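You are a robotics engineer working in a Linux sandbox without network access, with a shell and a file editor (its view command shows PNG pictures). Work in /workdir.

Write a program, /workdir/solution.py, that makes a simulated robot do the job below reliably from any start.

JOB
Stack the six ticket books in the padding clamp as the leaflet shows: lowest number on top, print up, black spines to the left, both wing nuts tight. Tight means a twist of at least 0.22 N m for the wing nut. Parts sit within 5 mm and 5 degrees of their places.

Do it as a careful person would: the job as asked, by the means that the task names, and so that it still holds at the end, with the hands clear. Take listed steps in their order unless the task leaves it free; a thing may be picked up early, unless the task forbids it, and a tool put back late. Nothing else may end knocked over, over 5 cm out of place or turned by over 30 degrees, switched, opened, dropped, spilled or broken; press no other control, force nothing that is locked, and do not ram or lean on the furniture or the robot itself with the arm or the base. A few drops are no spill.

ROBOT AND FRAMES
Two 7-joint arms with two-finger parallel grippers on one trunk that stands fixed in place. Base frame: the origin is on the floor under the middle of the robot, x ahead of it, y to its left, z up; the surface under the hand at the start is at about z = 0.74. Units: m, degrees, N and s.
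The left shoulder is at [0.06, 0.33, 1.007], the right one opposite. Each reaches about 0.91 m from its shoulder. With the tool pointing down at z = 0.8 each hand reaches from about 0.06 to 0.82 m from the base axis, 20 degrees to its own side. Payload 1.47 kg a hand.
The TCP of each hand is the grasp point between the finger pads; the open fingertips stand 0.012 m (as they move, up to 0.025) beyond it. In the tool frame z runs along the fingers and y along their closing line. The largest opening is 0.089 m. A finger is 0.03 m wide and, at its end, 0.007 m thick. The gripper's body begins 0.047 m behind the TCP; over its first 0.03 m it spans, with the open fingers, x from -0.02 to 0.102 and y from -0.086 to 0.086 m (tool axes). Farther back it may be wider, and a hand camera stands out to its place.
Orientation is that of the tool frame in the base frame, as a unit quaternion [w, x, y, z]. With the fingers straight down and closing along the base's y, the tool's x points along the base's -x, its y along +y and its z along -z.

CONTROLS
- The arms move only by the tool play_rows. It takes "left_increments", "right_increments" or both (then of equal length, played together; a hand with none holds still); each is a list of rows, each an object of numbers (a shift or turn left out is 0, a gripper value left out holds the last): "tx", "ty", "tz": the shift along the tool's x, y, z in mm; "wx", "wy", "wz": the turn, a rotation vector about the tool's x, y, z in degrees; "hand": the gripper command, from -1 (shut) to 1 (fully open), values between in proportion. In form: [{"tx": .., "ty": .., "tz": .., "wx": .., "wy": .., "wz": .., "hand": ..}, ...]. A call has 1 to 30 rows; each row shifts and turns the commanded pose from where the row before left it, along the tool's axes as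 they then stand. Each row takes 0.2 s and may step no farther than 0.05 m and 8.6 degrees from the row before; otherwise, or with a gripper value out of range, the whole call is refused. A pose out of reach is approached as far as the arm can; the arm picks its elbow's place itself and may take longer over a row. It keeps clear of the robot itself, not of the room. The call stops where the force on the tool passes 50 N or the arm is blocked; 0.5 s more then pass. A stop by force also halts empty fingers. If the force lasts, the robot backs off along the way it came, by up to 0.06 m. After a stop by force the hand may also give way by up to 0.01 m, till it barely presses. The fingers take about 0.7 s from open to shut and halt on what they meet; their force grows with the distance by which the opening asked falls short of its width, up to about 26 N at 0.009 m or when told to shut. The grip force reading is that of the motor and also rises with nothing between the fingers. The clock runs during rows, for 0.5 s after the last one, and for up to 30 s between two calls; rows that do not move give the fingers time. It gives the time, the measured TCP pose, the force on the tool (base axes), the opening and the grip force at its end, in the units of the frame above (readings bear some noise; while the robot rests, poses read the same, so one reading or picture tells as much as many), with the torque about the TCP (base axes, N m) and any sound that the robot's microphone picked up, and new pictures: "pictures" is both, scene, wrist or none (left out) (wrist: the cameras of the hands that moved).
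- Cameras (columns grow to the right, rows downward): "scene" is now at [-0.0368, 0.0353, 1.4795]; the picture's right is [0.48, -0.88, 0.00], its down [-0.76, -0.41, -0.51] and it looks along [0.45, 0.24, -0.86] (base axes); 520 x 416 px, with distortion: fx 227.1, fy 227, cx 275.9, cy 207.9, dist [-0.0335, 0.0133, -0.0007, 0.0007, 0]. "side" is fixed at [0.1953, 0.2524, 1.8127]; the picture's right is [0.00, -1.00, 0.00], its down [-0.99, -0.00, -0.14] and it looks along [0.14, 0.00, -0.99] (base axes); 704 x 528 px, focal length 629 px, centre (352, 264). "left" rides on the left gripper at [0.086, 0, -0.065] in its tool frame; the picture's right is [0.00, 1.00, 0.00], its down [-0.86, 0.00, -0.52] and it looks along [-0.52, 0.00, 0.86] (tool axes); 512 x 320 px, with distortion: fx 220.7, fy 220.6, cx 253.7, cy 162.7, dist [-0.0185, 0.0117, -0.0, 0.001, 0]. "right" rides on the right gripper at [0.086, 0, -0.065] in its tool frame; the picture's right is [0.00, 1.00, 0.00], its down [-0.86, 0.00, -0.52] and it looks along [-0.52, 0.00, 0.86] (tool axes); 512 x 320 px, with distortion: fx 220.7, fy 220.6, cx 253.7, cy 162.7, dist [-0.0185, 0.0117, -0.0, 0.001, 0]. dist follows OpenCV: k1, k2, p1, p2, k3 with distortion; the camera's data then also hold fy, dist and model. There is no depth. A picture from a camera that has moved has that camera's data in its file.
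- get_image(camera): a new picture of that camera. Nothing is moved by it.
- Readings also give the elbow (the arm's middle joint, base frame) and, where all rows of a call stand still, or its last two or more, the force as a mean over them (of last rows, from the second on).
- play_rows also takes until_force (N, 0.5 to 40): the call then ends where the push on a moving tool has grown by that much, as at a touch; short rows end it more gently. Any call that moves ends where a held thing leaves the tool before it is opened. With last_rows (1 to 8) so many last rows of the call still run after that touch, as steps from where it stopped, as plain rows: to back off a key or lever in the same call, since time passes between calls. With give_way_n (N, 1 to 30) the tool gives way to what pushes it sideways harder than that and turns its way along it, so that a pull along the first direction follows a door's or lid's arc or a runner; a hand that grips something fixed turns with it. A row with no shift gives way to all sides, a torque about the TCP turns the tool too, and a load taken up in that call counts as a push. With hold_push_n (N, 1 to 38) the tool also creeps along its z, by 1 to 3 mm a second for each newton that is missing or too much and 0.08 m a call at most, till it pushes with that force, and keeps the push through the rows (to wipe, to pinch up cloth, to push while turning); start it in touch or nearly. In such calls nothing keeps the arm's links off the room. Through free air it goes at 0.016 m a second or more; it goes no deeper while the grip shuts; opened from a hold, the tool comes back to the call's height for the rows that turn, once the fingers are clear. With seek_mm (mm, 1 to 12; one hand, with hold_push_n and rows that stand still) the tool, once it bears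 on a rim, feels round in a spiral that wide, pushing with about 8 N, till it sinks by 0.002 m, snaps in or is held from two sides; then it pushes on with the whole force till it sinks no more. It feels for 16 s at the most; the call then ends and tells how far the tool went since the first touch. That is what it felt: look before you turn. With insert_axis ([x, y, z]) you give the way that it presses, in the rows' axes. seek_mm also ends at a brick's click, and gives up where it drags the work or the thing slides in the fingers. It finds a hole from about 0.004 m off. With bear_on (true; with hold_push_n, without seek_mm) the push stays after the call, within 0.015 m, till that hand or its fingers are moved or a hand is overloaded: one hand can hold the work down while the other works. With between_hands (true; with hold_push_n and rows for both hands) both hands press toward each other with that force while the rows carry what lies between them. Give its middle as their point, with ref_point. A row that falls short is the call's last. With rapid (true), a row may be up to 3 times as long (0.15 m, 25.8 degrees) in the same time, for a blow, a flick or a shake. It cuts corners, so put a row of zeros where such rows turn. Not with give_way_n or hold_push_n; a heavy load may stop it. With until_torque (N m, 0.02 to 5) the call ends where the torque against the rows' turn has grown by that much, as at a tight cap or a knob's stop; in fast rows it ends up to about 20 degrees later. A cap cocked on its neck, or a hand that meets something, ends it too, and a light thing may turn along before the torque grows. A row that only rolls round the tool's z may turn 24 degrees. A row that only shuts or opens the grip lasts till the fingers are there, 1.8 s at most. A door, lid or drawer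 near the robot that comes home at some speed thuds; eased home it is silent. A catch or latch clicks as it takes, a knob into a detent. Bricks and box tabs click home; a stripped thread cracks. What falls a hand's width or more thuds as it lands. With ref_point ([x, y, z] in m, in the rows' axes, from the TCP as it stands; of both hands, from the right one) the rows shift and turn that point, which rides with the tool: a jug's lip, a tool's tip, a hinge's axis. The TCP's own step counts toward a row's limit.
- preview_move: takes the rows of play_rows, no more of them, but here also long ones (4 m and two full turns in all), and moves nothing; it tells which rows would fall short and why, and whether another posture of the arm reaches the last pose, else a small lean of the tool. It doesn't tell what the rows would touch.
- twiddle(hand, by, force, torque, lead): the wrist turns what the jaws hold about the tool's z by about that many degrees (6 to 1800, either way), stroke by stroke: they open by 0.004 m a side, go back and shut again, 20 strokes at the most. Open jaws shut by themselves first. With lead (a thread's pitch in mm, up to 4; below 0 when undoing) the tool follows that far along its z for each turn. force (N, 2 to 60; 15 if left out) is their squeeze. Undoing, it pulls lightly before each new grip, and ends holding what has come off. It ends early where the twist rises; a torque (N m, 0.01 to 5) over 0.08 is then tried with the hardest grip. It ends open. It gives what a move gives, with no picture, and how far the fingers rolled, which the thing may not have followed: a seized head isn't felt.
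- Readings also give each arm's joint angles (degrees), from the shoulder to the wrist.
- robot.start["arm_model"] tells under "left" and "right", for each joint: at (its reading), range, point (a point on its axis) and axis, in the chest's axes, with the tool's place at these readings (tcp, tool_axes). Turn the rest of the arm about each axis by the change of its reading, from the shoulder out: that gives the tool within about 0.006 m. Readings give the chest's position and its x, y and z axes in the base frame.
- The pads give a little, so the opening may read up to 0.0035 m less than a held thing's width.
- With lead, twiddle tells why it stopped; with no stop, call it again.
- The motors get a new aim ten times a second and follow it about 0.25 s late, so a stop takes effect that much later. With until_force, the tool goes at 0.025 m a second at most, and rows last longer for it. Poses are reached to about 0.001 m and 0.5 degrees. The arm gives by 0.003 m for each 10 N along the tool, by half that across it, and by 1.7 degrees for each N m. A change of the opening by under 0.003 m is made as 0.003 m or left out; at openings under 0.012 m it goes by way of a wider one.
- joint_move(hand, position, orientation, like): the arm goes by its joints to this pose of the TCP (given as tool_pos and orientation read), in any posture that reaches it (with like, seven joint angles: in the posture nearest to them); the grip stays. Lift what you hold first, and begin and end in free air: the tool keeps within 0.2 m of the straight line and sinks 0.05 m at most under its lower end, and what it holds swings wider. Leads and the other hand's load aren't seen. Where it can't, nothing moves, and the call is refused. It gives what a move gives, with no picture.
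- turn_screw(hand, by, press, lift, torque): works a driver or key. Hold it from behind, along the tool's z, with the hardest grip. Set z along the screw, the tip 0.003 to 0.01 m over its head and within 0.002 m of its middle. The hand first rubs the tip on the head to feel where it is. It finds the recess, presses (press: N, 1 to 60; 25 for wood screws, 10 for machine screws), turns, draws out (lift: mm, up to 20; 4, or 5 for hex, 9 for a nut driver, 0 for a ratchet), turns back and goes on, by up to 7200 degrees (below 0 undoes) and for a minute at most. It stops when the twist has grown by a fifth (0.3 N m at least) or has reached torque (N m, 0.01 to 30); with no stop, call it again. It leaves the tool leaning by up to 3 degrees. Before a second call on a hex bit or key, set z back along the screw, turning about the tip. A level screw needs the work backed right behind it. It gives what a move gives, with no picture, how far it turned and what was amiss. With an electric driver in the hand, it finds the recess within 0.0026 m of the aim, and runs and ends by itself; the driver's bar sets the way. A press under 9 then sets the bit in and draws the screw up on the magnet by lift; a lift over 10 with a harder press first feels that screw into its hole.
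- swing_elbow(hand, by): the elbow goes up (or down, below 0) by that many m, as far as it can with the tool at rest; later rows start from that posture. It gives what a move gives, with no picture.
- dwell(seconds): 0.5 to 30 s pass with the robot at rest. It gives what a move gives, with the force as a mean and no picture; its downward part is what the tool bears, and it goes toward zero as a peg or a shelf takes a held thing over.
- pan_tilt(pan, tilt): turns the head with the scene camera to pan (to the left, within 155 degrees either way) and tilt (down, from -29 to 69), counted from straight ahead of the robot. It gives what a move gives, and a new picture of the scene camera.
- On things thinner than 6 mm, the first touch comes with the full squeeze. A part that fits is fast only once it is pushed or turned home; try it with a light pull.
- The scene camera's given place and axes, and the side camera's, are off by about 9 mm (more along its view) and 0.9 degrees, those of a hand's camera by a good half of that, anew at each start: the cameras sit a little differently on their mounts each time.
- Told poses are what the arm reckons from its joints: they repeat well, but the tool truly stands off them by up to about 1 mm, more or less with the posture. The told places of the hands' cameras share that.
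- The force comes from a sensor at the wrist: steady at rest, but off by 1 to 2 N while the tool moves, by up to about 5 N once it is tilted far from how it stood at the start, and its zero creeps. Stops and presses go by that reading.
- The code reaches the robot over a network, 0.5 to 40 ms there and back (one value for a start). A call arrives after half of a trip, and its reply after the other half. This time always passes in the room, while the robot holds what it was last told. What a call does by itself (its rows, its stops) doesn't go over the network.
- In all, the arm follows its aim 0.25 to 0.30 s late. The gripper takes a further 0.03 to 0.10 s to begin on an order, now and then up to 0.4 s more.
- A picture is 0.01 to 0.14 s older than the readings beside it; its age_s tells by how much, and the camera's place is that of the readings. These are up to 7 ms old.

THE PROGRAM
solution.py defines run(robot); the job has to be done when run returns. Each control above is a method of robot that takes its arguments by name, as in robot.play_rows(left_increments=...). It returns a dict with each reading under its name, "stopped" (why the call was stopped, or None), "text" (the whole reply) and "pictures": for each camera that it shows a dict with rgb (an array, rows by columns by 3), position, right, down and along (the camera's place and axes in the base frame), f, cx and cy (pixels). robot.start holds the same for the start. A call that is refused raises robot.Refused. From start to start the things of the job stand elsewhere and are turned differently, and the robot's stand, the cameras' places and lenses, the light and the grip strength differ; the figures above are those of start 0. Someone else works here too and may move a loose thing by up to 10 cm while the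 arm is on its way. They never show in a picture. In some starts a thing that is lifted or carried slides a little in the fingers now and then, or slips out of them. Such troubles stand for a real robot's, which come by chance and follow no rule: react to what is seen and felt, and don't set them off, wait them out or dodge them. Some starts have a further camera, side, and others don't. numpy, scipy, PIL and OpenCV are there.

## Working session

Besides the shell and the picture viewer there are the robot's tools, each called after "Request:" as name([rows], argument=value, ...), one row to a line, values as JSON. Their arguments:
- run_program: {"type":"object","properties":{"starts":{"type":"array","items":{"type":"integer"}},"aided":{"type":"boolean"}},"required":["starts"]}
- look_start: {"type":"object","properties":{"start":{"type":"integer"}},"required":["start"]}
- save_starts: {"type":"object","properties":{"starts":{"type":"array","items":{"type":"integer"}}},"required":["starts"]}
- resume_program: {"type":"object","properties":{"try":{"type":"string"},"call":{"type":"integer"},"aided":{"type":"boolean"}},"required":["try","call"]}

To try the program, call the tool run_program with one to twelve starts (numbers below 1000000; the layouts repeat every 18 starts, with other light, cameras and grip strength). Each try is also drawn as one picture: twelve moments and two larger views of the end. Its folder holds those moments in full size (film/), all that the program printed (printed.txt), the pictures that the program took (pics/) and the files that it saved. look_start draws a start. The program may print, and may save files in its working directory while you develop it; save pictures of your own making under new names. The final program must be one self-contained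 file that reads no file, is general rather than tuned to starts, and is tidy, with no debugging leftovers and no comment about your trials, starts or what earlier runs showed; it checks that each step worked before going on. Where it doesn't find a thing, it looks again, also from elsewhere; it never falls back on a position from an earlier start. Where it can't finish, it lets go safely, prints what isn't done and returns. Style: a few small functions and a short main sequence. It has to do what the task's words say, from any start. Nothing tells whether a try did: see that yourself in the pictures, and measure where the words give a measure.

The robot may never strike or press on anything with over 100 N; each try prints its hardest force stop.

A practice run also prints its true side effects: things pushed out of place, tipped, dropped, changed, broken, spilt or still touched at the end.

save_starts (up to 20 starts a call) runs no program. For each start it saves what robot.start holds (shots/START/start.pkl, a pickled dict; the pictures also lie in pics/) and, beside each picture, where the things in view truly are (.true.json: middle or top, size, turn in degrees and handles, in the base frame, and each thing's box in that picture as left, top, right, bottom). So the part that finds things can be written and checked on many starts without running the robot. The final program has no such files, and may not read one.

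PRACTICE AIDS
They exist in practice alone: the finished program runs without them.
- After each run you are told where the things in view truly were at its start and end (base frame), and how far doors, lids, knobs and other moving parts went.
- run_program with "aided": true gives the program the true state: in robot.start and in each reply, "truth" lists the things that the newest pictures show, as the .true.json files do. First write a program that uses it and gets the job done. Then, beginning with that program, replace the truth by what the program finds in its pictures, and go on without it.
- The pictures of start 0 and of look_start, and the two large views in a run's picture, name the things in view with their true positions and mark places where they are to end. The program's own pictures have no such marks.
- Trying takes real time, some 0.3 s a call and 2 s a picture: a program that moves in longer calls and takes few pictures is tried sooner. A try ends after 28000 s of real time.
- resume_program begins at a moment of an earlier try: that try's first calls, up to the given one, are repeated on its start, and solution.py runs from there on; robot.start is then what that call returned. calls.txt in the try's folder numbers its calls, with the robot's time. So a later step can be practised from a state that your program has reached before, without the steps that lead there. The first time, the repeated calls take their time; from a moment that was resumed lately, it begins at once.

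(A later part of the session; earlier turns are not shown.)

Request:
run_program(starts=[105,106,107,108,109,110,111,112,113,114,115,116])

```text
start 105: the program ran to its end; ended at 1480 s after 815 calls; force stops 0; side effects: none; picture: runs/047_start105/film.png
truly, at the start (base frame, m): corner guide middle [0.573, -0.002, 0.819], turned -90.0 degrees; corner guide middle [0.573, -0.072, 0.819], turned -90.0 degrees; orange ticket book middle [0.344, 0.43, 0.76], turned -90.0 degrees; blue ticket book middle [0.422, -0.05, 0.76], turned -90.0 degrees; green ticket book middle [0.501, 0.43, 0.76], turned -90.0 degrees; pink ticket book middle [0.422, 0.43, 0.76], turned -90.0 degrees; yellow ticket book middle [0.344, -0.05, 0.76], turned -90.0 degrees; white ticket book middle [0.58, 0.43, 0.76], turned -90.0 degrees; pressing board middle [0.501, -0.05, 0.758], turned -90.0 degrees; pressing board middle [0.52, 0.19, 0.758], turned -90.0 degrees; top bar middle [0.581, 0.19, 0.758], turned -90.0 degrees; steel collar middle [0.578, 0.545, 0.756], turned 100.0 degrees; steel collar middle [0.496, -0.191, 0.756], turned 44.0 degrees; wing nut middle [0.471, 0.589, 0.751], turned -10.0 degrees; wing nut middle [0.362, -0.156, 0.763], turned -153.0 degrees; padding clamp base middle [0.417, 0.19, 0.839], turned -90.0 degrees
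truly, at the end (base frame, m): corner guide middle [0.437, 0.125, 0.823], turned -90.0 degrees; corner guide middle [0.438, 0.255, 0.823], turned 0.0 degrees; orange ticket book middle [0.415, 0.19, 0.793], turned -91.0 degrees; blue ticket book middle [0.415, 0.19, 0.809], turned -92.0 degrees; green ticket book middle [0.416, 0.189, 0.825], turned -90.0 degrees; pink ticket book middle [0.415, 0.19, 0.84], turned -90.0 degrees; yellow ticket book middle [0.415, 0.19, 0.856], turned -90.0 degrees; white ticket book middle [0.415, 0.191, 0.872], turned -90.0 degrees; pressing board middle [0.415, 0.189, 0.78], turned -92.0 degrees; pressing board middle [0.415, 0.19, 0.886], turned -90.0 degrees; top bar middle [0.416, 0.191, 0.898], turned 90.0 degrees; steel collar middle [0.416, 0.298, 0.908], turned -171.0 degrees; steel collar middle [0.416, 0.081, 0.908], turned 149.0 degrees; wing nut middle [0.417, 0.298, 0.923], turned 143.0 degrees; wing nut middle [0.416, 0.082, 0.923], turned -103.0 degrees
The books are stacked in the clamp and both wing nuts are tight.

start 106: the program ran to its end; ended at 1454 s after 779 calls; force stops 0; side effects: none; picture: runs/047_start106/film.png
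truly, at the start (base frame, m): corner guide middle [0.522, 0.048, 0.819], turned -90.0 degrees; corner guide middle [0.523, -0.022, 0.819], turned -90.0 degrees; orange ticket book middle [0.294, 0.48, 0.76], turned -90.0 degrees; blue ticket book middle [0.372, 0.0, 0.76], turned -90.0 degrees; green ticket book middle [0.451, 0.48, 0.76], turned -90.0 degrees; pink ticket book middle [0.372, 0.48, 0.76], turned -90.0 degrees; yellow ticket book middle [0.294, 0.0, 0.76], turned -90.0 degrees; white ticket book middle [0.537, 0.533, 0.76], turned -85.0 degrees; pressing board middle [0.451, 0.0, 0.758], turned -90.0 degrees; pressing board middle [0.47, 0.24, 0.758], turned -90.0 degrees; top bar middle [0.531, 0.24, 0.758], turned -90.0 degrees; steel collar middle [0.432, 0.598, 0.756], turned -90.0 degrees; steel collar middle [0.286, -0.121, 0.756], turned -23.0 degrees; wing nut middle [0.389, 0.588, 0.763], turned -62.0 degrees; wing nut middle [0.447, -0.104, 0.763], turned -41.0 degrees; padding clamp base middle [0.367, 0.24, 0.839], turned -90.0 degrees
truly, at the end (base frame, m): corner guide middle [0.387, 0.173, 0.823], turned -90.0 degrees; corner guide middle [0.388, 0.304, 0.823], turned -1.0 degrees; orange ticket book middle [0.364, 0.238, 0.793], turned -90.0 degrees; blue ticket book middle [0.364, 0.239, 0.809], turned -92.0 degrees; green ticket book middle [0.365, 0.239, 0.824], turned -90.0 degrees; pink ticket book middle [0.365, 0.239, 0.84], turned -91.0 degrees; yellow ticket book middle [0.365, 0.239, 0.856], turned -91.0 degrees; white ticket book middle [0.364, 0.238, 0.872], turned -91.0 degrees; pressing board middle [0.365, 0.239, 0.78], turned -92.0 degrees; pressing board middle [0.364, 0.238, 0.886], turned -91.0 degrees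; top bar middle [0.365, 0.238, 0.898], turned -91.0 degrees; steel collar middle [0.367, 0.347, 0.908], turned -63.0 degrees; steel collar middle [0.364, 0.131, 0.908], turned 69.0 degrees; wing nut middle [0.365, 0.131, 0.923], turned 124.0 degrees; wing nut middle [0.368, 0.347, 0.922], turned 180.0 degrees; padding clamp base middle [0.366, 0.239, 0.839], turned -91.0 degrees
Trouble with the pressing board: it is not where it was.
The books are stacked in the clamp and both wing nuts are tight.

start 107: the program ran to its end; ended at 1454 s after 786 calls; force stops 0; side effects: none; picture: runs/047_start107/film.png
truly, at the start (base frame, m): corner guide middle [0.573, -0.102, 0.819], turned -90.0 degrees; corner guide middle [0.573, -0.172, 0.819], turned -90.0 degrees; orange ticket book middle [0.303, 0.262, 0.759], turned -95.0 degrees; blue ticket book middle [0.423, -0.132, 0.76], turned 82.0 degrees; green ticket book middle [0.501, 0.33, 0.76], turned -90.0 degrees; pink ticket book middle [0.393, 0.312, 0.76], turned -101.0 degrees; yellow ticket book middle [0.344, -0.15, 0.76], turned -90.0 degrees; white ticket book middle [0.58, 0.33, 0.76], turned -90.0 degrees; pressing board middle [0.501, -0.15, 0.758], turned -90.0 degrees; pressing board middle [0.52, 0.09, 0.758], turned -90.0 degrees; top bar middle [0.581, 0.09, 0.758], turned -90.0 degrees; steel collar middle [0.497, 0.475, 0.756], turned -173.0 degrees; steel collar middle [0.451, -0.294, 0.756], turned -87.0 degrees; wing nut middle [0.368, 0.502, 0.749], turned -11.0 degrees; wing nut middle [0.385, -0.321, 0.748], turned 6.0 degrees; padding clamp base middle [0.417, 0.09, 0.839], turned -90.0 degrees
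truly, at the end (base frame, m): corner guide middle [0.437, 0.155, 0.823], turned 0.0 degrees; corner guide middle [0.438, 0.024, 0.824], turned -90.0 degrees; orange ticket book middle [0.415, 0.088, 0.794], turned -89.0 degrees; blue ticket book middle [0.416, 0.09, 0.81], turned -89.0 degrees; green ticket book middle [0.415, 0.088, 0.825], turned -90.0 degrees; pink ticket book middle [0.416, 0.089, 0.841], turned -90.0 degrees; yellow ticket book middle [0.415, 0.089, 0.857], turned -90.0 degrees; white ticket book middle [0.415, 0.089, 0.873], turned -90.0 degrees; pressing board middle [0.415, 0.091, 0.78], turned -89.0 degrees; pressing board middle [0.415, 0.088, 0.887], turned 90.0 degrees; top bar middle [0.416, 0.09, 0.899], turned 90.0 degrees; steel collar middle [0.416, 0.198, 0.908], turned 130.0 degrees; steel collar middle [0.415, -0.018, 0.91], turned -150.0 degrees; wing nut middle [0.417, 0.198, 0.922], turned 61.0 degrees; wing nut middle [0.416, -0.018, 0.925], turned -173.0 degrees
The books are stacked in the clamp and both wing nuts are tight.

start 108: the program ran to its end; ended at 1681 s after 932 calls; force stops 0; side effects: none; picture: runs/047_start108/film.png
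truly, at the start (base frame, m): corner guide middle [0.522, 0.048, 0.819], turned -90.0 degrees; corner guide middle [0.523, -0.022, 0.819], turned -90.0 degrees; orange ticket book middle [0.279, 0.569, 0.76], turned -89.0 degrees; blue ticket book middle [0.372, 0.0, 0.76], turned -90.0 degrees; green ticket book middle [0.451, 0.48, 0.76], turned -90.0 degrees; pink ticket book middle [0.372, 0.48, 0.76], turned -90.0 degrees; yellow ticket book middle [0.292, -0.021, 0.76], turned 98.0 degrees; white ticket book middle [0.53, 0.48, 0.76], turned -90.0 degrees; pressing board middle [0.451, 0.0, 0.758], turned -90.0 degrees; pressing board middle [0.47, 0.24, 0.758], turned -90.0 degrees; top bar middle [0.531, 0.24, 0.758], turned -90.0 degrees; steel collar middle [0.512, 0.603, 0.756], turned 109.0 degrees; steel collar middle [0.25, 0.092, 0.751], turned -55.0 degrees; wing nut middle [0.414, 0.615, 0.763], turned -146.0 degrees; wing nut middle [0.473, -0.13, 0.763], turned -13.0 degrees; padding clamp base middle [0.367, 0.24, 0.839], turned -90.0 degrees
truly, at the end (base frame, m): corner guide middle [0.388, 0.175, 0.823], turned -90.0 degrees; corner guide middle [0.388, 0.305, 0.823], turned 0.0 degrees; orange ticket book middle [0.367, 0.239, 0.793], turned -89.0 degrees; blue ticket book middle [0.366, 0.239, 0.809], turned -91.0 degrees; green ticket book middle [0.368, 0.239, 0.824], turned -90.0 degrees; pink ticket book middle [0.367, 0.24, 0.84], turned -90.0 degrees; yellow ticket book middle [0.367, 0.239, 0.856], turned -90.0 degrees; white ticket book middle [0.367, 0.239, 0.872], turned -90.0 degrees; pressing board middle [0.367, 0.239, 0.78], turned 91.0 degrees; pressing board middle [0.367, 0.239, 0.886], turned -90.0 degrees; top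 bar middle [0.368, 0.24, 0.898], turned -90.0 degrees; steel collar middle [0.368, 0.132, 0.908], turned -62.0 degrees; steel collar middle [0.368, 0.348, 0.908], turned 48.0 degrees; wing nut middle [0.367, 0.348, 0.923], turned -178.0 degrees; wing nut middle [0.367, 0.132, 0.922], turned -43.0 degrees; padding clamp base middle [0.367, 0.24, 0.839], turned -90.0 degrees
Trouble with the collar: the fingers missed it.
The books are stacked in the clamp and both wing nuts are tight.

start 109: the program ran to its end; ended at 1453 s after 774 calls; force stops 0; side effects: none; picture: runs/047_start109/film.png
truly, at the start (base frame, m): corner guide middle [0.573, -0.052, 0.819], turned -90.0 degrees; corner guide middle [0.573, -0.122, 0.819], turned -90.0 degrees; orange ticket book middle [0.344, 0.38, 0.76], turned -90.0 degrees; blue ticket book middle [0.423, -0.087, 0.76], turned -86.0 degrees; green ticket book middle [0.501, 0.38, 0.76], turned -90.0 degrees; pink ticket book middle [0.422, 0.38, 0.76], turned -90.0 degrees; yellow ticket book middle [0.344, -0.1, 0.76], turned -90.0 degrees; white ticket book middle [0.58, 0.38, 0.76], turned -90.0 degrees; pressing board middle [0.501, -0.1, 0.758], turned -90.0 degrees; pressing board middle [0.52, 0.14, 0.758], turned -90.0 degrees; top bar middle [0.581, 0.14, 0.758], turned -90.0 degrees; steel collar middle [0.507, 0.479, 0.756], turned -148.0 degrees; steel collar middle [0.556, -0.182, 0.756], turned -179.0 degrees; wing nut middle [0.372, 0.5, 0.763], turned 35.0 degrees; wing nut middle [0.455, -0.225, 0.763], turned -164.0 degrees; padding clamp base middle [0.417, 0.14, 0.839], turned -90.0 degrees
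truly, at the end (base frame, m): corner guide middle [0.438, 0.204, 0.823], turned 1.0 degrees; corner guide middle [0.437, 0.075, 0.823], turned -90.0 degrees; orange ticket book middle [0.415, 0.139, 0.793], turned -91.0 degrees; blue ticket book middle [0.415, 0.139, 0.809], turned -91.0 degrees; green ticket book middle [0.416, 0.14, 0.824], turned -90.0 degrees; pink ticket book middle [0.416, 0.14, 0.84], turned -90.0 degrees; yellow ticket book middle [0.415, 0.14, 0.856], turned -90.0 degrees; white ticket book middle [0.415, 0.14, 0.872], turned -90.0 degrees; pressing board middle [0.416, 0.139, 0.78], turned -91.0 degrees; pressing board middle [0.416, 0.139, 0.886], turned -90.0 degrees; top bar middle [0.416, 0.14, 0.898], turned 90.0 degrees; steel collar middle [0.417, 0.248, 0.908], turned 137.0 degrees; steel collar middle [0.416, 0.031, 0.908], turned -171.0 degrees; wing nut middle [0.417, 0.248, 0.923], turned -87.0 degrees; wing nut middle [0.417, 0.032, 0.923], turned -171.0 degrees
The books are stacked in the clamp and both wing nuts are tight.

start 110: the program ran to its end; ended at 1597 s after 871 calls; force stops 0; side effects: none; picture: runs/047_start110/film.png
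truly, at the start (base frame, m): corner guide middle [0.523, -0.052, 0.819], turned -90.0 degrees; corner guide middle [0.523, -0.122, 0.819], turned -90.0 degrees; orange ticket book middle [0.267, 0.474, 0.76], turned 82.0 degrees; blue ticket book middle [0.372, -0.1, 0.76], turned -90.0 degrees; green ticket book middle [0.451, 0.38, 0.76], turned -90.0 degrees; pink ticket book middle [0.372, 0.38, 0.76], turned -90.0 degrees; yellow ticket book middle [0.294, -0.1, 0.76], turned -90.0 degrees; white ticket book middle [0.544, 0.443, 0.76], turned 95.0 degrees; pressing board middle [0.451, -0.1, 0.758], turned -90.0 degrees; pressing board middle [0.47, 0.14, 0.758], turned -90.0 degrees; top bar middle [0.531, 0.14, 0.758], turned -90.0 degrees; steel collar middle [0.267, 0.235, 0.756], turned 24.0 degrees; steel collar middle [0.575, -0.18, 0.751], turned -57.0 degrees; wing nut middle [0.352, 0.498, 0.763], turned 0.0 degrees; wing nut middle [0.323, -0.241, 0.763], turned 44.0 degrees; padding clamp base middle [0.367, 0.14, 0.839], turned -90.0 degrees
truly, at the end (base frame, m): corner guide middle [0.388, 0.075, 0.824], turned -90.0 degrees; corner guide middle [0.388, 0.206, 0.823], turned 0.0 degrees; orange ticket book middle [0.365, 0.139, 0.793], turned -90.0 degrees; blue ticket book middle [0.365, 0.14, 0.809], turned -92.0 degrees; green ticket book middle [0.365, 0.139, 0.824], turned -90.0 degrees; pink ticket book middle [0.366, 0.139, 0.84], turned -90.0 degrees; yellow ticket book middle [0.364, 0.139, 0.856], turned -90.0 degrees; white ticket book middle [0.364, 0.14, 0.872], turned -90.0 degrees; pressing board middle [0.366, 0.14, 0.78], turned -91.0 degrees; pressing board middle [0.365, 0.139, 0.886], turned -90.0 degrees; top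 bar middle [0.366, 0.14, 0.898], turned -90.0 degrees; steel collar middle [0.367, 0.031, 0.908], turned 5.0 degrees; steel collar middle [0.367, 0.248, 0.908], turned -18.0 degrees; wing nut middle [0.367, 0.032, 0.923], turned -92.0 degrees; wing nut middle [0.367, 0.248, 0.922], turned -107.0 degrees
The books are stacked in the clamp and both wing nuts are tight.

start 111: the program ran to its end; ended at 1844 s after 997 calls; force stops 0; side effects: none; picture: runs/047_start111/film.png
truly, at the start (base frame, m): corner guide middle [0.573, -0.002, 0.819], turned -90.0 degrees; corner guide middle [0.573, -0.072, 0.819], turned -90.0 degrees; orange ticket book middle [0.344, 0.43, 0.76], turned -90.0 degrees; blue ticket book middle [0.422, -0.05, 0.76], turned -90.0 degrees; green ticket book middle [0.501, 0.43, 0.76], turned -90.0 degrees; pink ticket book middle [0.422, 0.43, 0.76], turned -90.0 degrees; yellow ticket book middle [0.344, -0.05, 0.76], turned -90.0 degrees; white ticket book middle [0.58, 0.43, 0.76], turned -90.0 degrees; pressing board middle [0.501, -0.05, 0.758], turned -90.0 degrees; pressing board middle [0.52, 0.19, 0.758], turned -90.0 degrees; top bar middle [0.581, 0.19, 0.758], turned -90.0 degrees; steel collar middle [0.306, 0.585, 0.752], turned -139.0 degrees; steel collar middle [0.507, -0.206, 0.751], turned 38.0 degrees; wing nut middle [0.462, 0.6, 0.749], turned 178.0 degrees; wing nut middle [0.464, -0.156, 0.763], turned -85.0 degrees; padding clamp base middle [0.417, 0.19, 0.839], turned -90.0 degrees
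truly, at the end (base frame, m): corner guide middle [0.437, 0.125, 0.823], turned -90.0 degrees; corner guide middle [0.437, 0.254, 0.823], turned 0.0 degrees; orange ticket book middle [0.415, 0.19, 0.793], turned -91.0 degrees; blue ticket book middle [0.414, 0.19, 0.809], turned -92.0 degrees; green ticket book middle [0.416, 0.189, 0.825], turned -90.0 degrees; pink ticket book middle [0.416, 0.19, 0.84], turned -90.0 degrees; yellow ticket book middle [0.415, 0.189, 0.856], turned -90.0 degrees; white ticket book middle [0.415, 0.19, 0.872], turned -90.0 degrees; pressing board middle [0.415, 0.19, 0.78], turned 91.0 degrees; pressing board middle [0.416, 0.189, 0.886], turned -90.0 degrees; top bar middle [0.416, 0.19, 0.898], turned 90.0 degrees; steel collar middle [0.416, 0.081, 0.908], turned 41.0 degrees; steel collar middle [0.416, 0.298, 0.908], turned 13.0 degrees; wing nut middle [0.417, 0.298, 0.923], turned -99.0 degrees; wing nut middle [0.416, 0.082, 0.923], turned 103.0 degrees
Trouble with the pressing board: it doesn't go in.
Trouble with the wing nut: the left arm was stopped: stopped in row 4 (left hand): the held thing left the tool; the commanded pose is now the measured one.
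The books are stacked in the clamp and both wing nuts are tight.

start 112: the program ran to its end; ended at 1838 s after 946 calls; force stops 0; side effects: none; picture: runs/047_start112/film.png
truly, at the start (base frame, m): corner guide middle [0.623, -0.102, 0.819], turned -90.0 degrees; corner guide middle [0.623, -0.172, 0.819], turned -90.0 degrees; orange ticket book middle [0.394, 0.33, 0.76], turned -90.0 degrees; blue ticket book middle [0.472, -0.15, 0.76], turned -90.0 degrees; green ticket book middle [0.551, 0.33, 0.76], turned -90.0 degrees; pink ticket book middle [0.472, 0.33, 0.76], turned -90.0 degrees; yellow ticket book middle [0.394, -0.15, 0.76], turned -90.0 degrees; white ticket book middle [0.671, 0.419, 0.759], turned 2.0 degrees; pressing board middle [0.551, -0.15, 0.758], turned -90.0 degrees; pressing board middle [0.57, 0.09, 0.758], turned -90.0 degrees; top bar middle [0.631, 0.09, 0.758], turned -90.0 degrees; steel collar middle [0.536, 0.486, 0.751], turned 69.0 degrees; steel collar middle [0.588, -0.306, 0.751], turned -107.0 degrees; wing nut middle [0.466, 0.498, 0.749], turned 160.0 degrees; wing nut middle [0.452, -0.268, 0.763], turned 0.0 degrees; padding clamp base middle [0.467, 0.09, 0.839], turned -90.0 degrees
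truly, at the end (base frame, m): corner guide middle [0.487, 0.155, 0.823], turned 0.0 degrees; corner guide middle [0.487, 0.025, 0.823], turned -90.0 degrees; orange ticket book middle [0.464, 0.089, 0.793], turned -91.0 degrees; blue ticket book middle [0.464, 0.091, 0.809], turned -89.0 degrees; green ticket book middle [0.466, 0.09, 0.825], turned -90.0 degrees; pink ticket book middle [0.466, 0.091, 0.84], turned -90.0 degrees; yellow ticket book middle [0.465, 0.09, 0.856], turned -90.0 degrees; white ticket book middle [0.467, 0.09, 0.872], turned -90.0 degrees; pressing board middle [0.466, 0.09, 0.78], turned -89.0 degrees; pressing board middle [0.465, 0.09, 0.886], turned 90.0 degrees; top bar middle [0.466, 0.09, 0.898], turned 90.0 degrees; steel collar middle [0.467, 0.199, 0.908], turned -166.0 degrees; steel collar middle [0.466, -0.018, 0.908], turned 59.0 degrees; wing nut middle [0.467, 0.198, 0.923], turned -122.0 degrees; wing nut middle [0.466, -0.018, 0.923], turned 19.0 degrees; letter tray middle [0.08, 0.842, 0.892], turned 0.0 degrees
Trouble with the wing nut: the fingers missed it.
Trouble with the wing nut: the fingers missed it.
Trouble with the wing nut: the fingers missed it.
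Trouble with the wing nut: the fingers missed it.
The books are stacked in the clamp and both wing nuts are tight.

start 113: the program ran to its end; ended at 1526 s after 847 calls; force stops 0; side effects: none; picture: runs/047_start113/film.png
truly, at the start (base frame, m): corner guide middle [0.572, 0.048, 0.819], turned -90.0 degrees; corner guide middle [0.573, -0.022, 0.819], turned -90.0 degrees; orange ticket book middle [0.344, 0.48, 0.76], turned -90.0 degrees; blue ticket book middle [0.422, 0.0, 0.76], turned -90.0 degrees; green ticket book middle [0.501, 0.48, 0.76], turned -90.0 degrees; pink ticket book middle [0.422, 0.48, 0.76], turned -90.0 degrees; yellow ticket book middle [0.344, 0.0, 0.76], turned -90.0 degrees; white ticket book middle [0.58, 0.48, 0.76], turned -90.0 degrees; pressing board middle [0.501, 0.0, 0.758], turned -90.0 degrees; pressing board middle [0.52, 0.24, 0.758], turned -90.0 degrees; top bar middle [0.581, 0.24, 0.758], turned -90.0 degrees; steel collar middle [0.457, 0.586, 0.756], turned -25.0 degrees; steel collar middle [0.562, -0.145, 0.756], turned 159.0 degrees; wing nut middle [0.402, 0.598, 0.763], turned 0.0 degrees; wing nut middle [0.419, -0.093, 0.763], turned -178.0 degrees; padding clamp base middle [0.417, 0.24, 0.839], turned -90.0 degrees
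truly, at the end (base frame, m): corner guide middle [0.439, 0.174, 0.824], turned -88.0 degrees; corner guide middle [0.438, 0.305, 0.823], turned 0.0 degrees; orange ticket book middle [0.415, 0.238, 0.793], turned -88.0 degrees; blue ticket book middle [0.415, 0.239, 0.809], turned -92.0 degrees; green ticket book middle [0.416, 0.239, 0.824], turned -90.0 degrees; pink ticket book middle [0.416, 0.238, 0.84], turned -90.0 degrees; yellow ticket book middle [0.415, 0.239, 0.856], turned -91.0 degrees; white ticket book middle [0.415, 0.238, 0.872], turned -91.0 degrees; pressing board middle [0.415, 0.24, 0.78], turned -91.0 degrees; pressing board middle [0.415, 0.24, 0.886], turned 90.0 degrees; top bar middle [0.416, 0.239, 0.898], turned 90.0 degrees; steel collar middle [0.416, 0.348, 0.908], turned 6.0 degrees; steel collar middle [0.417, 0.131, 0.908], turned -166.0 degrees; wing nut middle [0.417, 0.132, 0.923], turned -2.0 degrees; wing nut middle [0.417, 0.348, 0.922], turned -15.0 degrees; padding clamp base middle [0.417, 0.24, 0.839], turned -90.0 degrees
Trouble with the ticket book: something is in the fingers' way.
The books are stacked in the clamp and both wing nuts are tight.

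start 114: the program ran to its end; ended at 1641 s after 902 calls; force stops 0; side effects: none; picture: runs/047_start114/film.png
truly, at the start (base frame, m): corner guide middle [0.523, -0.003, 0.819], turned -90.0 degrees; corner guide middle [0.523, -0.073, 0.819], turned -90.0 degrees; orange ticket book middle [0.291, 0.406, 0.76], turned -94.0 degrees; blue ticket book middle [0.372, -0.05, 0.76], turned -90.0 degrees; green ticket book middle [0.451, 0.43, 0.76], turned -90.0 degrees; pink ticket book middle [0.372, 0.43, 0.76], turned -90.0 degrees; yellow ticket book middle [0.294, -0.05, 0.76], turned -90.0 degrees; white ticket book middle [0.571, 0.51, 0.759], turned 177.0 degrees; pressing board middle [0.451, -0.05, 0.758], turned -90.0 degrees; pressing board middle [0.47, 0.19, 0.758], turned -90.0 degrees; top bar middle [0.531, 0.19, 0.758], turned -90.0 degrees; steel collar middle [0.52, 0.387, 0.756], turned 120.0 degrees; steel collar middle [0.546, -0.142, 0.756], turned -18.0 degrees; wing nut middle [0.322, 0.568, 0.763], turned -34.0 degrees; wing nut middle [0.352, -0.168, 0.763], turned 0.0 degrees; padding clamp base middle [0.367, 0.19, 0.839], turned -90.0 degrees
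truly, at the end (base frame, m): corner guide middle [0.387, 0.126, 0.823], turned -89.0 degrees; corner guide middle [0.386, 0.256, 0.823], turned 0.0 degrees; orange ticket book middle [0.364, 0.19, 0.793], turned -90.0 degrees; blue ticket book middle [0.364, 0.19, 0.809], turned -90.0 degrees; green ticket book middle [0.365, 0.191, 0.824], turned -89.0 degrees; pink ticket book middle [0.365, 0.19, 0.84], turned -89.0 degrees; yellow ticket book middle [0.365, 0.19, 0.856], turned -90.0 degrees; white ticket book middle [0.365, 0.189, 0.872], turned -90.0 degrees; pressing board middle [0.365, 0.19, 0.78], turned -90.0 degrees; pressing board middle [0.365, 0.19, 0.886], turned -90.0 degrees; top bar middle [0.365, 0.19, 0.898], turned -90.0 degrees; steel collar middle [0.365, 0.298, 0.908], turned 138.0 degrees; steel collar middle [0.366, 0.083, 0.908], turned -42.0 degrees; wing nut middle [0.366, 0.299, 0.922], turned 155.0 degrees; wing nut middle [0.367, 0.083, 0.923], turned -118.0 degrees; padding clamp base middle [0.366, 0.191, 0.839], turned -90.0 degrees
Trouble with the ticket book: something is in the fingers' way.
The books are stacked in the clamp and both wing nuts are tight.

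start 115: the program ran to its end; ended at 1237 s after 682 calls; force stops 0; side effects: none; picture: runs/047_start115/film.png
truly, at the start (base frame, m): corner guide middle [0.523, 0.047, 0.819], turned -90.0 degrees; corner guide middle [0.523, -0.023, 0.819], turned -90.0 degrees; orange ticket book middle [0.282, 0.541, 0.76], turned -83.0 degrees; blue ticket book middle [0.372, 0.0, 0.76], turned -90.0 degrees; green ticket book middle [0.451, 0.48, 0.76], turned -90.0 degrees; pink ticket book middle [0.372, 0.48, 0.76], turned -90.0 degrees; yellow ticket book middle [0.294, 0.0, 0.76], turned -90.0 degrees; white ticket book middle [0.53, 0.48, 0.76], turned -90.0 degrees; pressing board middle [0.451, 0.0, 0.758], turned -90.0 degrees; pressing board middle [0.47, 0.24, 0.758], turned -90.0 degrees; top bar middle [0.531, 0.24, 0.758], turned -90.0 degrees; steel collar middle [0.472, 0.617, 0.756], turned 22.0 degrees; steel collar middle [0.258, 0.114, 0.756], turned -13.0 degrees; wing nut middle [0.364, 0.64, 0.756], turned 116.0 degrees; wing nut middle [0.352, -0.118, 0.763], turned 0.0 degrees; padding clamp base middle [0.367, 0.24, 0.839], turned -90.0 degrees
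truly, at the end (base frame, m): corner guide middle [0.387, 0.175, 0.823], turned -90.0 degrees; corner guide middle [0.387, 0.305, 0.823], turned -2.0 degrees; orange ticket book middle [0.365, 0.241, 0.794], turned -89.0 degrees; blue ticket book middle [0.365, 0.24, 0.81], turned -91.0 degrees; green ticket book middle [0.366, 0.24, 0.826], turned -90.0 degrees; pink ticket book middle [0.365, 0.239, 0.842], turned -90.0 degrees; yellow ticket book middle [0.365, 0.24, 0.858], turned -90.0 degrees; white ticket book middle [0.364, 0.24, 0.874], turned -90.0 degrees; pressing board middle [0.365, 0.241, 0.78], turned 91.0 degrees; pressing board middle [0.365, 0.241, 0.888], turned -90.0 degrees; top bar middle [0.367, 0.241, 0.9], turned -90.0 degrees; steel collar middle [0.367, 0.349, 0.91], turned 65.0 degrees; steel collar middle [0.366, 0.132, 0.91], turned 85.0 degrees; wing nut middle [0.367, 0.348, 0.925], turned -143.0 degrees; wing nut middle [0.367, 0.132, 0.925], turned -43.0 degrees; padding clamp base middle [0.367, 0.24, 0.839], turned -90.0 degrees
The books are stacked in the clamp and both wing nuts are tight.

start 116: the program ran to its end; ended at 1541 s after 807 calls; force stops 0; side effects: none; picture: runs/047_start116/film.png
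truly, at the start (base frame, m): corner guide middle [0.522, 0.048, 0.819], turned -90.0 degrees; corner guide middle [0.523, -0.022, 0.819], turned -90.0 degrees; orange ticket book middle [0.294, 0.48, 0.76], turned -90.0 degrees; blue ticket book middle [0.372, 0.0, 0.76], turned -90.0 degrees; green ticket book middle [0.451, 0.48, 0.76], turned -90.0 degrees; pink ticket book middle [0.372, 0.48, 0.76], turned -90.0 degrees; yellow ticket book middle [0.294, 0.0, 0.76], turned -90.0 degrees; white ticket book middle [0.53, 0.48, 0.76], turned -90.0 degrees; pressing board middle [0.451, 0.0, 0.758], turned -90.0 degrees; pressing board middle [0.47, 0.24, 0.758], turned -90.0 degrees; top bar middle [0.531, 0.24, 0.758], turned -90.0 degrees; steel collar middle [0.267, 0.601, 0.756], turned -173.0 degrees; steel collar middle [0.522, -0.134, 0.756], turned -93.0 degrees; wing nut middle [0.352, 0.598, 0.763], turned 0.0 degrees; wing nut middle [0.463, -0.129, 0.763], turned 167.0 degrees; padding clamp base middle [0.367, 0.24, 0.839], turned -90.0 degrees
truly, at the end (base frame, m): corner guide middle [0.388, 0.175, 0.823], turned -90.0 degrees; corner guide middle [0.387, 0.305, 0.823], turned 1.0 degrees; orange ticket book middle [0.365, 0.239, 0.793], turned -88.0 degrees; blue ticket book middle [0.365, 0.239, 0.809], turned -89.0 degrees; green ticket book middle [0.366, 0.239, 0.825], turned -90.0 degrees; pink ticket book middle [0.366, 0.239, 0.84], turned -90.0 degrees; yellow ticket book middle [0.365, 0.24, 0.856], turned -90.0 degrees; white ticket book middle [0.365, 0.239, 0.872], turned -90.0 degrees; pressing board middle [0.365, 0.241, 0.78], turned 91.0 degrees; pressing board middle [0.365, 0.239, 0.886], turned -90.0 degrees; top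 bar middle [0.366, 0.24, 0.898], turned -90.0 degrees; steel collar middle [0.365, 0.348, 0.908], turned 106.0 degrees; steel collar middle [0.366, 0.131, 0.908], turned -28.0 degrees; wing nut middle [0.367, 0.132, 0.923], turned -65.0 degrees; wing nut middle [0.366, 0.348, 0.923], turned 91.0 degrees; padding clamp base middle [0.367, 0.24, 0.839], turned -90.0 degrees
Trouble with the ticket book: it is not where it was.
Trouble with the ticket book: the left arm was stopped: stopped in row 6 (left hand): the held thing left the tool; the commanded pose is now the measured one.
Trouble with the ticket book: the left arm was stopped: stopped in row 4 (left hand): the held thing left the tool; the commanded pose is now the measured one.
The books are stacked in the clamp and both wing nuts are tight.
```

```bash
cd /workdir && cmp solution.py tmp/final_v7.py && echo same && for s in 115 116 107; do echo "== $s"; tail -n 175 runs/047_start$s/calls.txt | awk '{printf "%s:%s ", $2, ($4=="play_rows"?"P":($4=="get_image"?"IMG":$4))}'; echo; done
```

```text
same
== 115
882.8:P 883.8:P 885.4:P 885.4:IMG 888.1:P 888.9:P 888.9:IMG 891.1:P 891.1:IMG 893.7:P 895.3:P 895.3:IMG 902.1:P 903.0:P 904.2:P 908.7:P 909.9:P 912.5:P 913.4:P 914.6:P 923.5:P 924.7:P 927.3:P 928.2:P 929.4:P 936.8:P 937.9:P 940.5:P 941.5:P 942.6:P 950.0:P 951.1:P 953.7:P 954.7:P 955.8:P 963.6:P 964.5:P 967.1:P 968.1:P 969.2:P 976.2:P 977.4:P 979.9:P 979.9:IMG 981.7:P 981.7:IMG 984.3:P 985.9:swing_elbow 987.4:P 987.4:IMG 993.9:P 994.9:P 996.0:P 1004.2:P 1005.0:P 1006.1:P 1008.7:P 1009.6:P 1010.8:P 1017.8:P 1018.9:P 1021.5:P 1022.5:P 1023.6:P 1030.6:P 1031.7:P 1034.3:P 1035.2:P 1036.4:P 1043.4:P 1044.5:P 1047.1:P 1048.1:P 1049.2:P 1059.0:P 1060.1:P 1062.7:P 1063.7:P 1064.8:P 1071.8:P 1073.0:P 1075.5:P 1076.9:P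 1076.9:IMG 1079.0:P 1079.0:IMG 1081.7:P 1083.2:P 1083.2:IMG 1090.0:P 1090.9:P 1092.1:P 1099.4:P 1100.6:P 1103.2:P 1104.1:P 1105.3:P 1114.2:P 1115.4:P 1118.0:P 1118.9:P 1120.1:P 1127.5:P 1128.6:P 1131.2:P 1132.1:P 1133.3:P 1135.4:P 1136.4:P 1137.3:P 1138.3:P 1139.2:P 1140.2:P 1141.2:P 1142.1:P 1143.1:P 1144.0:P 1145.0:P 1146.0:P 1146.9:P 1148.1:P 1150.7:P 1152.0:P 1152.0:IMG 1153.8:P 1153.8:IMG 1156.5:P 1158.1:swing_elbow 1159.6:P 1159.6:IMG 1165.4:P 1166.4:P 1167.6:P 1175.5:P 1176.9:P 1179.4:P 1180.4:P 1181.4:P 1188.3:P 1189.5:P 1192.0:P 1193.0:P 1194.2:P 1198.0:P 1198.8:P 1199.8:P 1200.7:P 1201.7:P 1202.7:P 1203.6:P 1204.6:P 1205.5:P 1206.5:P 1208.0:P 1209.0:P 1210.0:P 1211.1:P 1212.7:P 1212.7:IMG 1214.8:P 1214.8:IMG 1217.5:P 1219.0:P 1219.0:IMG 1225.4:P 1226.3:P 1227.5:P 1228.8:P 1229.8:P 1230.7:P 1231.7:P 1232.7:P 1233.6:P 1234.8:P 1237.0:P 
== 116
1166.4:P 1169.0:P 1170.0:P 1171.2:P 1177.8:P 1179.1:P 1181.7:P 1182.7:P 1183.9:P 1190.9:P 1192.1:P 1194.7:P 1195.7:P 1196.9:P 1204.7:P 1205.9:P 1208.5:P 1209.5:P 1210.7:P 1217.7:P 1218.9:P 1221.5:P 1222.9:P 1223.0:IMG 1225.2:P 1225.2:IMG 1227.9:P 1229.5:P 1229.5:IMG 1236.5:P 1237.5:P 1238.7:P 1245.3:P 1246.5:P 1249.1:P 1250.2:P 1251.2:P 1259.4:P 1260.4:P 1263.0:P 1264.0:P 1265.2:P 1272.6:P 1273.8:P 1276.4:P 1277.4:P 1278.6:P 1285.2:P 1286.4:P 1289.0:P 1289.1:IMG 1290.9:P 1290.9:IMG 1293.6:P 1295.2:P 1295.2:IMG 1301.6:P 1302.6:P 1303.8:P 1310.2:P 1311.4:P 1314.0:P 1315.0:P 1316.2:P 1322.8:P 1324.0:P 1326.6:P 1327.7:P 1328.8:P 1335.9:P 1337.1:P 1339.7:P 1341.1:P 1341.1:IMG 1343.3:P 1343.3:IMG 1346.0:P 1347.7:P 1347.7:IMG 1354.7:P 1355.7:P 1357.3:P 1366.5:P 1367.7:P 1370.3:P 1370.3:IMG 1372.1:P 1372.2:IMG 1374.8:P 1376.5:P 1376.5:IMG 1382.4:P 1383.4:P 1384.6:P 1393.4:P 1394.6:P 1397.2:P 1398.6:P 1398.7:IMG 1400.8:P 1400.9:IMG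 1403.6:P 1405.2:P 1405.2:IMG 1412.0:P 1413.0:P 1414.2:P 1423.6:P 1424.6:P 1427.0:P 1427.0:IMG 1428.8:P 1428.8:IMG 1431.5:P 1433.1:P 1433.2:IMG 1439.1:P 1440.1:P 1441.3:P 1450.9:P 1452.3:P 1455.0:P 1456.3:P 1456.4:IMG 1458.6:P 1458.6:IMG 1461.3:P 1462.9:P 1462.9:IMG 1470.1:P 1471.1:P 1472.3:P 1473.7:P 1475.3:P 1476.5:P 1479.1:P 1481.5:P 1481.5:IMG 1483.3:P 1483.4:IMG 1486.1:P 1487.7:P 1487.7:IMG 1493.8:P 1494.8:P 1496.0:P 1502.6:P 1503.6:P 1504.6:P 1505.6:P 1506.6:P 1507.6:P 1508.6:P 1509.6:P 1510.6:P 1511.6:P 1512.6:P 1513.6:P 1515.2:P 1516.2:P 1517.4:P 1519.2:P 1519.3:IMG 1521.5:P 1521.5:IMG 1524.2:P 1525.8:P 1525.8:IMG 1533.0:P 1534.0:P 1535.2:P 1536.7:P 1537.7:P 1540.3:P 1541.3:P 
== 107
1119.8:P 1121.6:P 1122.6:P 1123.7:P 1127.9:P 1129.1:P 1131.7:P 1132.7:P 1133.8:P 1140.4:P 1141.6:P 1144.2:P 1145.1:P 1146.3:P 1153.7:P 1154.9:P 1157.4:P 1158.4:P 1159.6:P 1166.2:P 1167.3:P 1169.9:P 1170.9:P 1172.1:P 1178.7:P 1179.8:P 1182.4:P 1183.4:P 1184.5:P 1191.1:P 1192.3:P 1195.2:P 1196.8:P 1196.8:IMG 1198.9:P 1199.0:IMG 1201.6:P 1203.2:P 1203.2:IMG 1209.4:P 1210.3:P 1211.5:P 1218.5:P 1219.9:P 1222.5:P 1223.4:P 1224.6:P 1231.2:P 1232.4:P 1234.9:P 1235.9:P 1237.1:P 1243.7:P 1244.8:P 1247.4:P 1248.4:P 1249.6:P 1256.2:P 1257.3:P 1259.9:P 1260.9:P 1261.8:P 1269.6:P 1270.8:P 1273.4:P 1274.3:P 1275.5:P 1283.7:P 1284.9:P 1287.5:P 1288.6:P 1288.7:IMG 1290.4:P 1290.5:IMG 1293.3:P 1294.9:P 1294.9:IMG 1300.8:P 1301.7:P 1302.9:P 1309.3:P 1310.5:P 1313.0:P 1314.0:P 1315.2:P 1321.8:P 1323.0:P 1325.5:P 1326.5:P 1327.7:P 1334.1:P 1335.1:P 1336.1:P 1337.0:P 1338.6:P 1339.5:P 1340.5:P 1341.5:P 1342.5:P 1343.5:P 1344.4:P 1345.4:P 1346.4:P 1347.4:P 1348.3:P 1349.3:P 1350.3:P 1351.3:P 1352.2:P 1353.2:P 1354.2:P 1355.2:P 1356.2:P 1357.1:P 1358.1:P 1359.1:P 1360.1:P 1361.0:P 1362.0:P 1363.0:P 1364.0:P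 1365.1:P 1367.7:P 1369.9:P 1369.9:IMG 1372.1:P 1372.1:IMG 1374.8:P 1376.3:P 1376.4:IMG 1382.6:P 1383.6:P 1384.8:P 1394.2:P 1395.1:P 1396.1:P 1397.1:P 1398.1:P 1399.0:P 1400.2:P 1402.8:P 1403.8:P 1403.8:IMG 1405.6:P 1405.6:IMG 1408.2:P 1409.8:P 1409.9:IMG 1416.3:P 1417.3:P 1418.5:P 1419.8:P 1421.3:P 1422.3:P 1423.8:P 1424.8:P 1426.3:P 1427.5:P 1428.7:P 1431.3:P 1431.3:IMG 1433.5:P 1433.5:IMG 1436.1:P 1437.7:P 1437.7:IMG 1444.0:P 1445.0:P 1446.2:P 1447.6:P 1448.5:P 1449.7:P 1452.3:P 1453.7:swing_elbow 1454.4:P 
```

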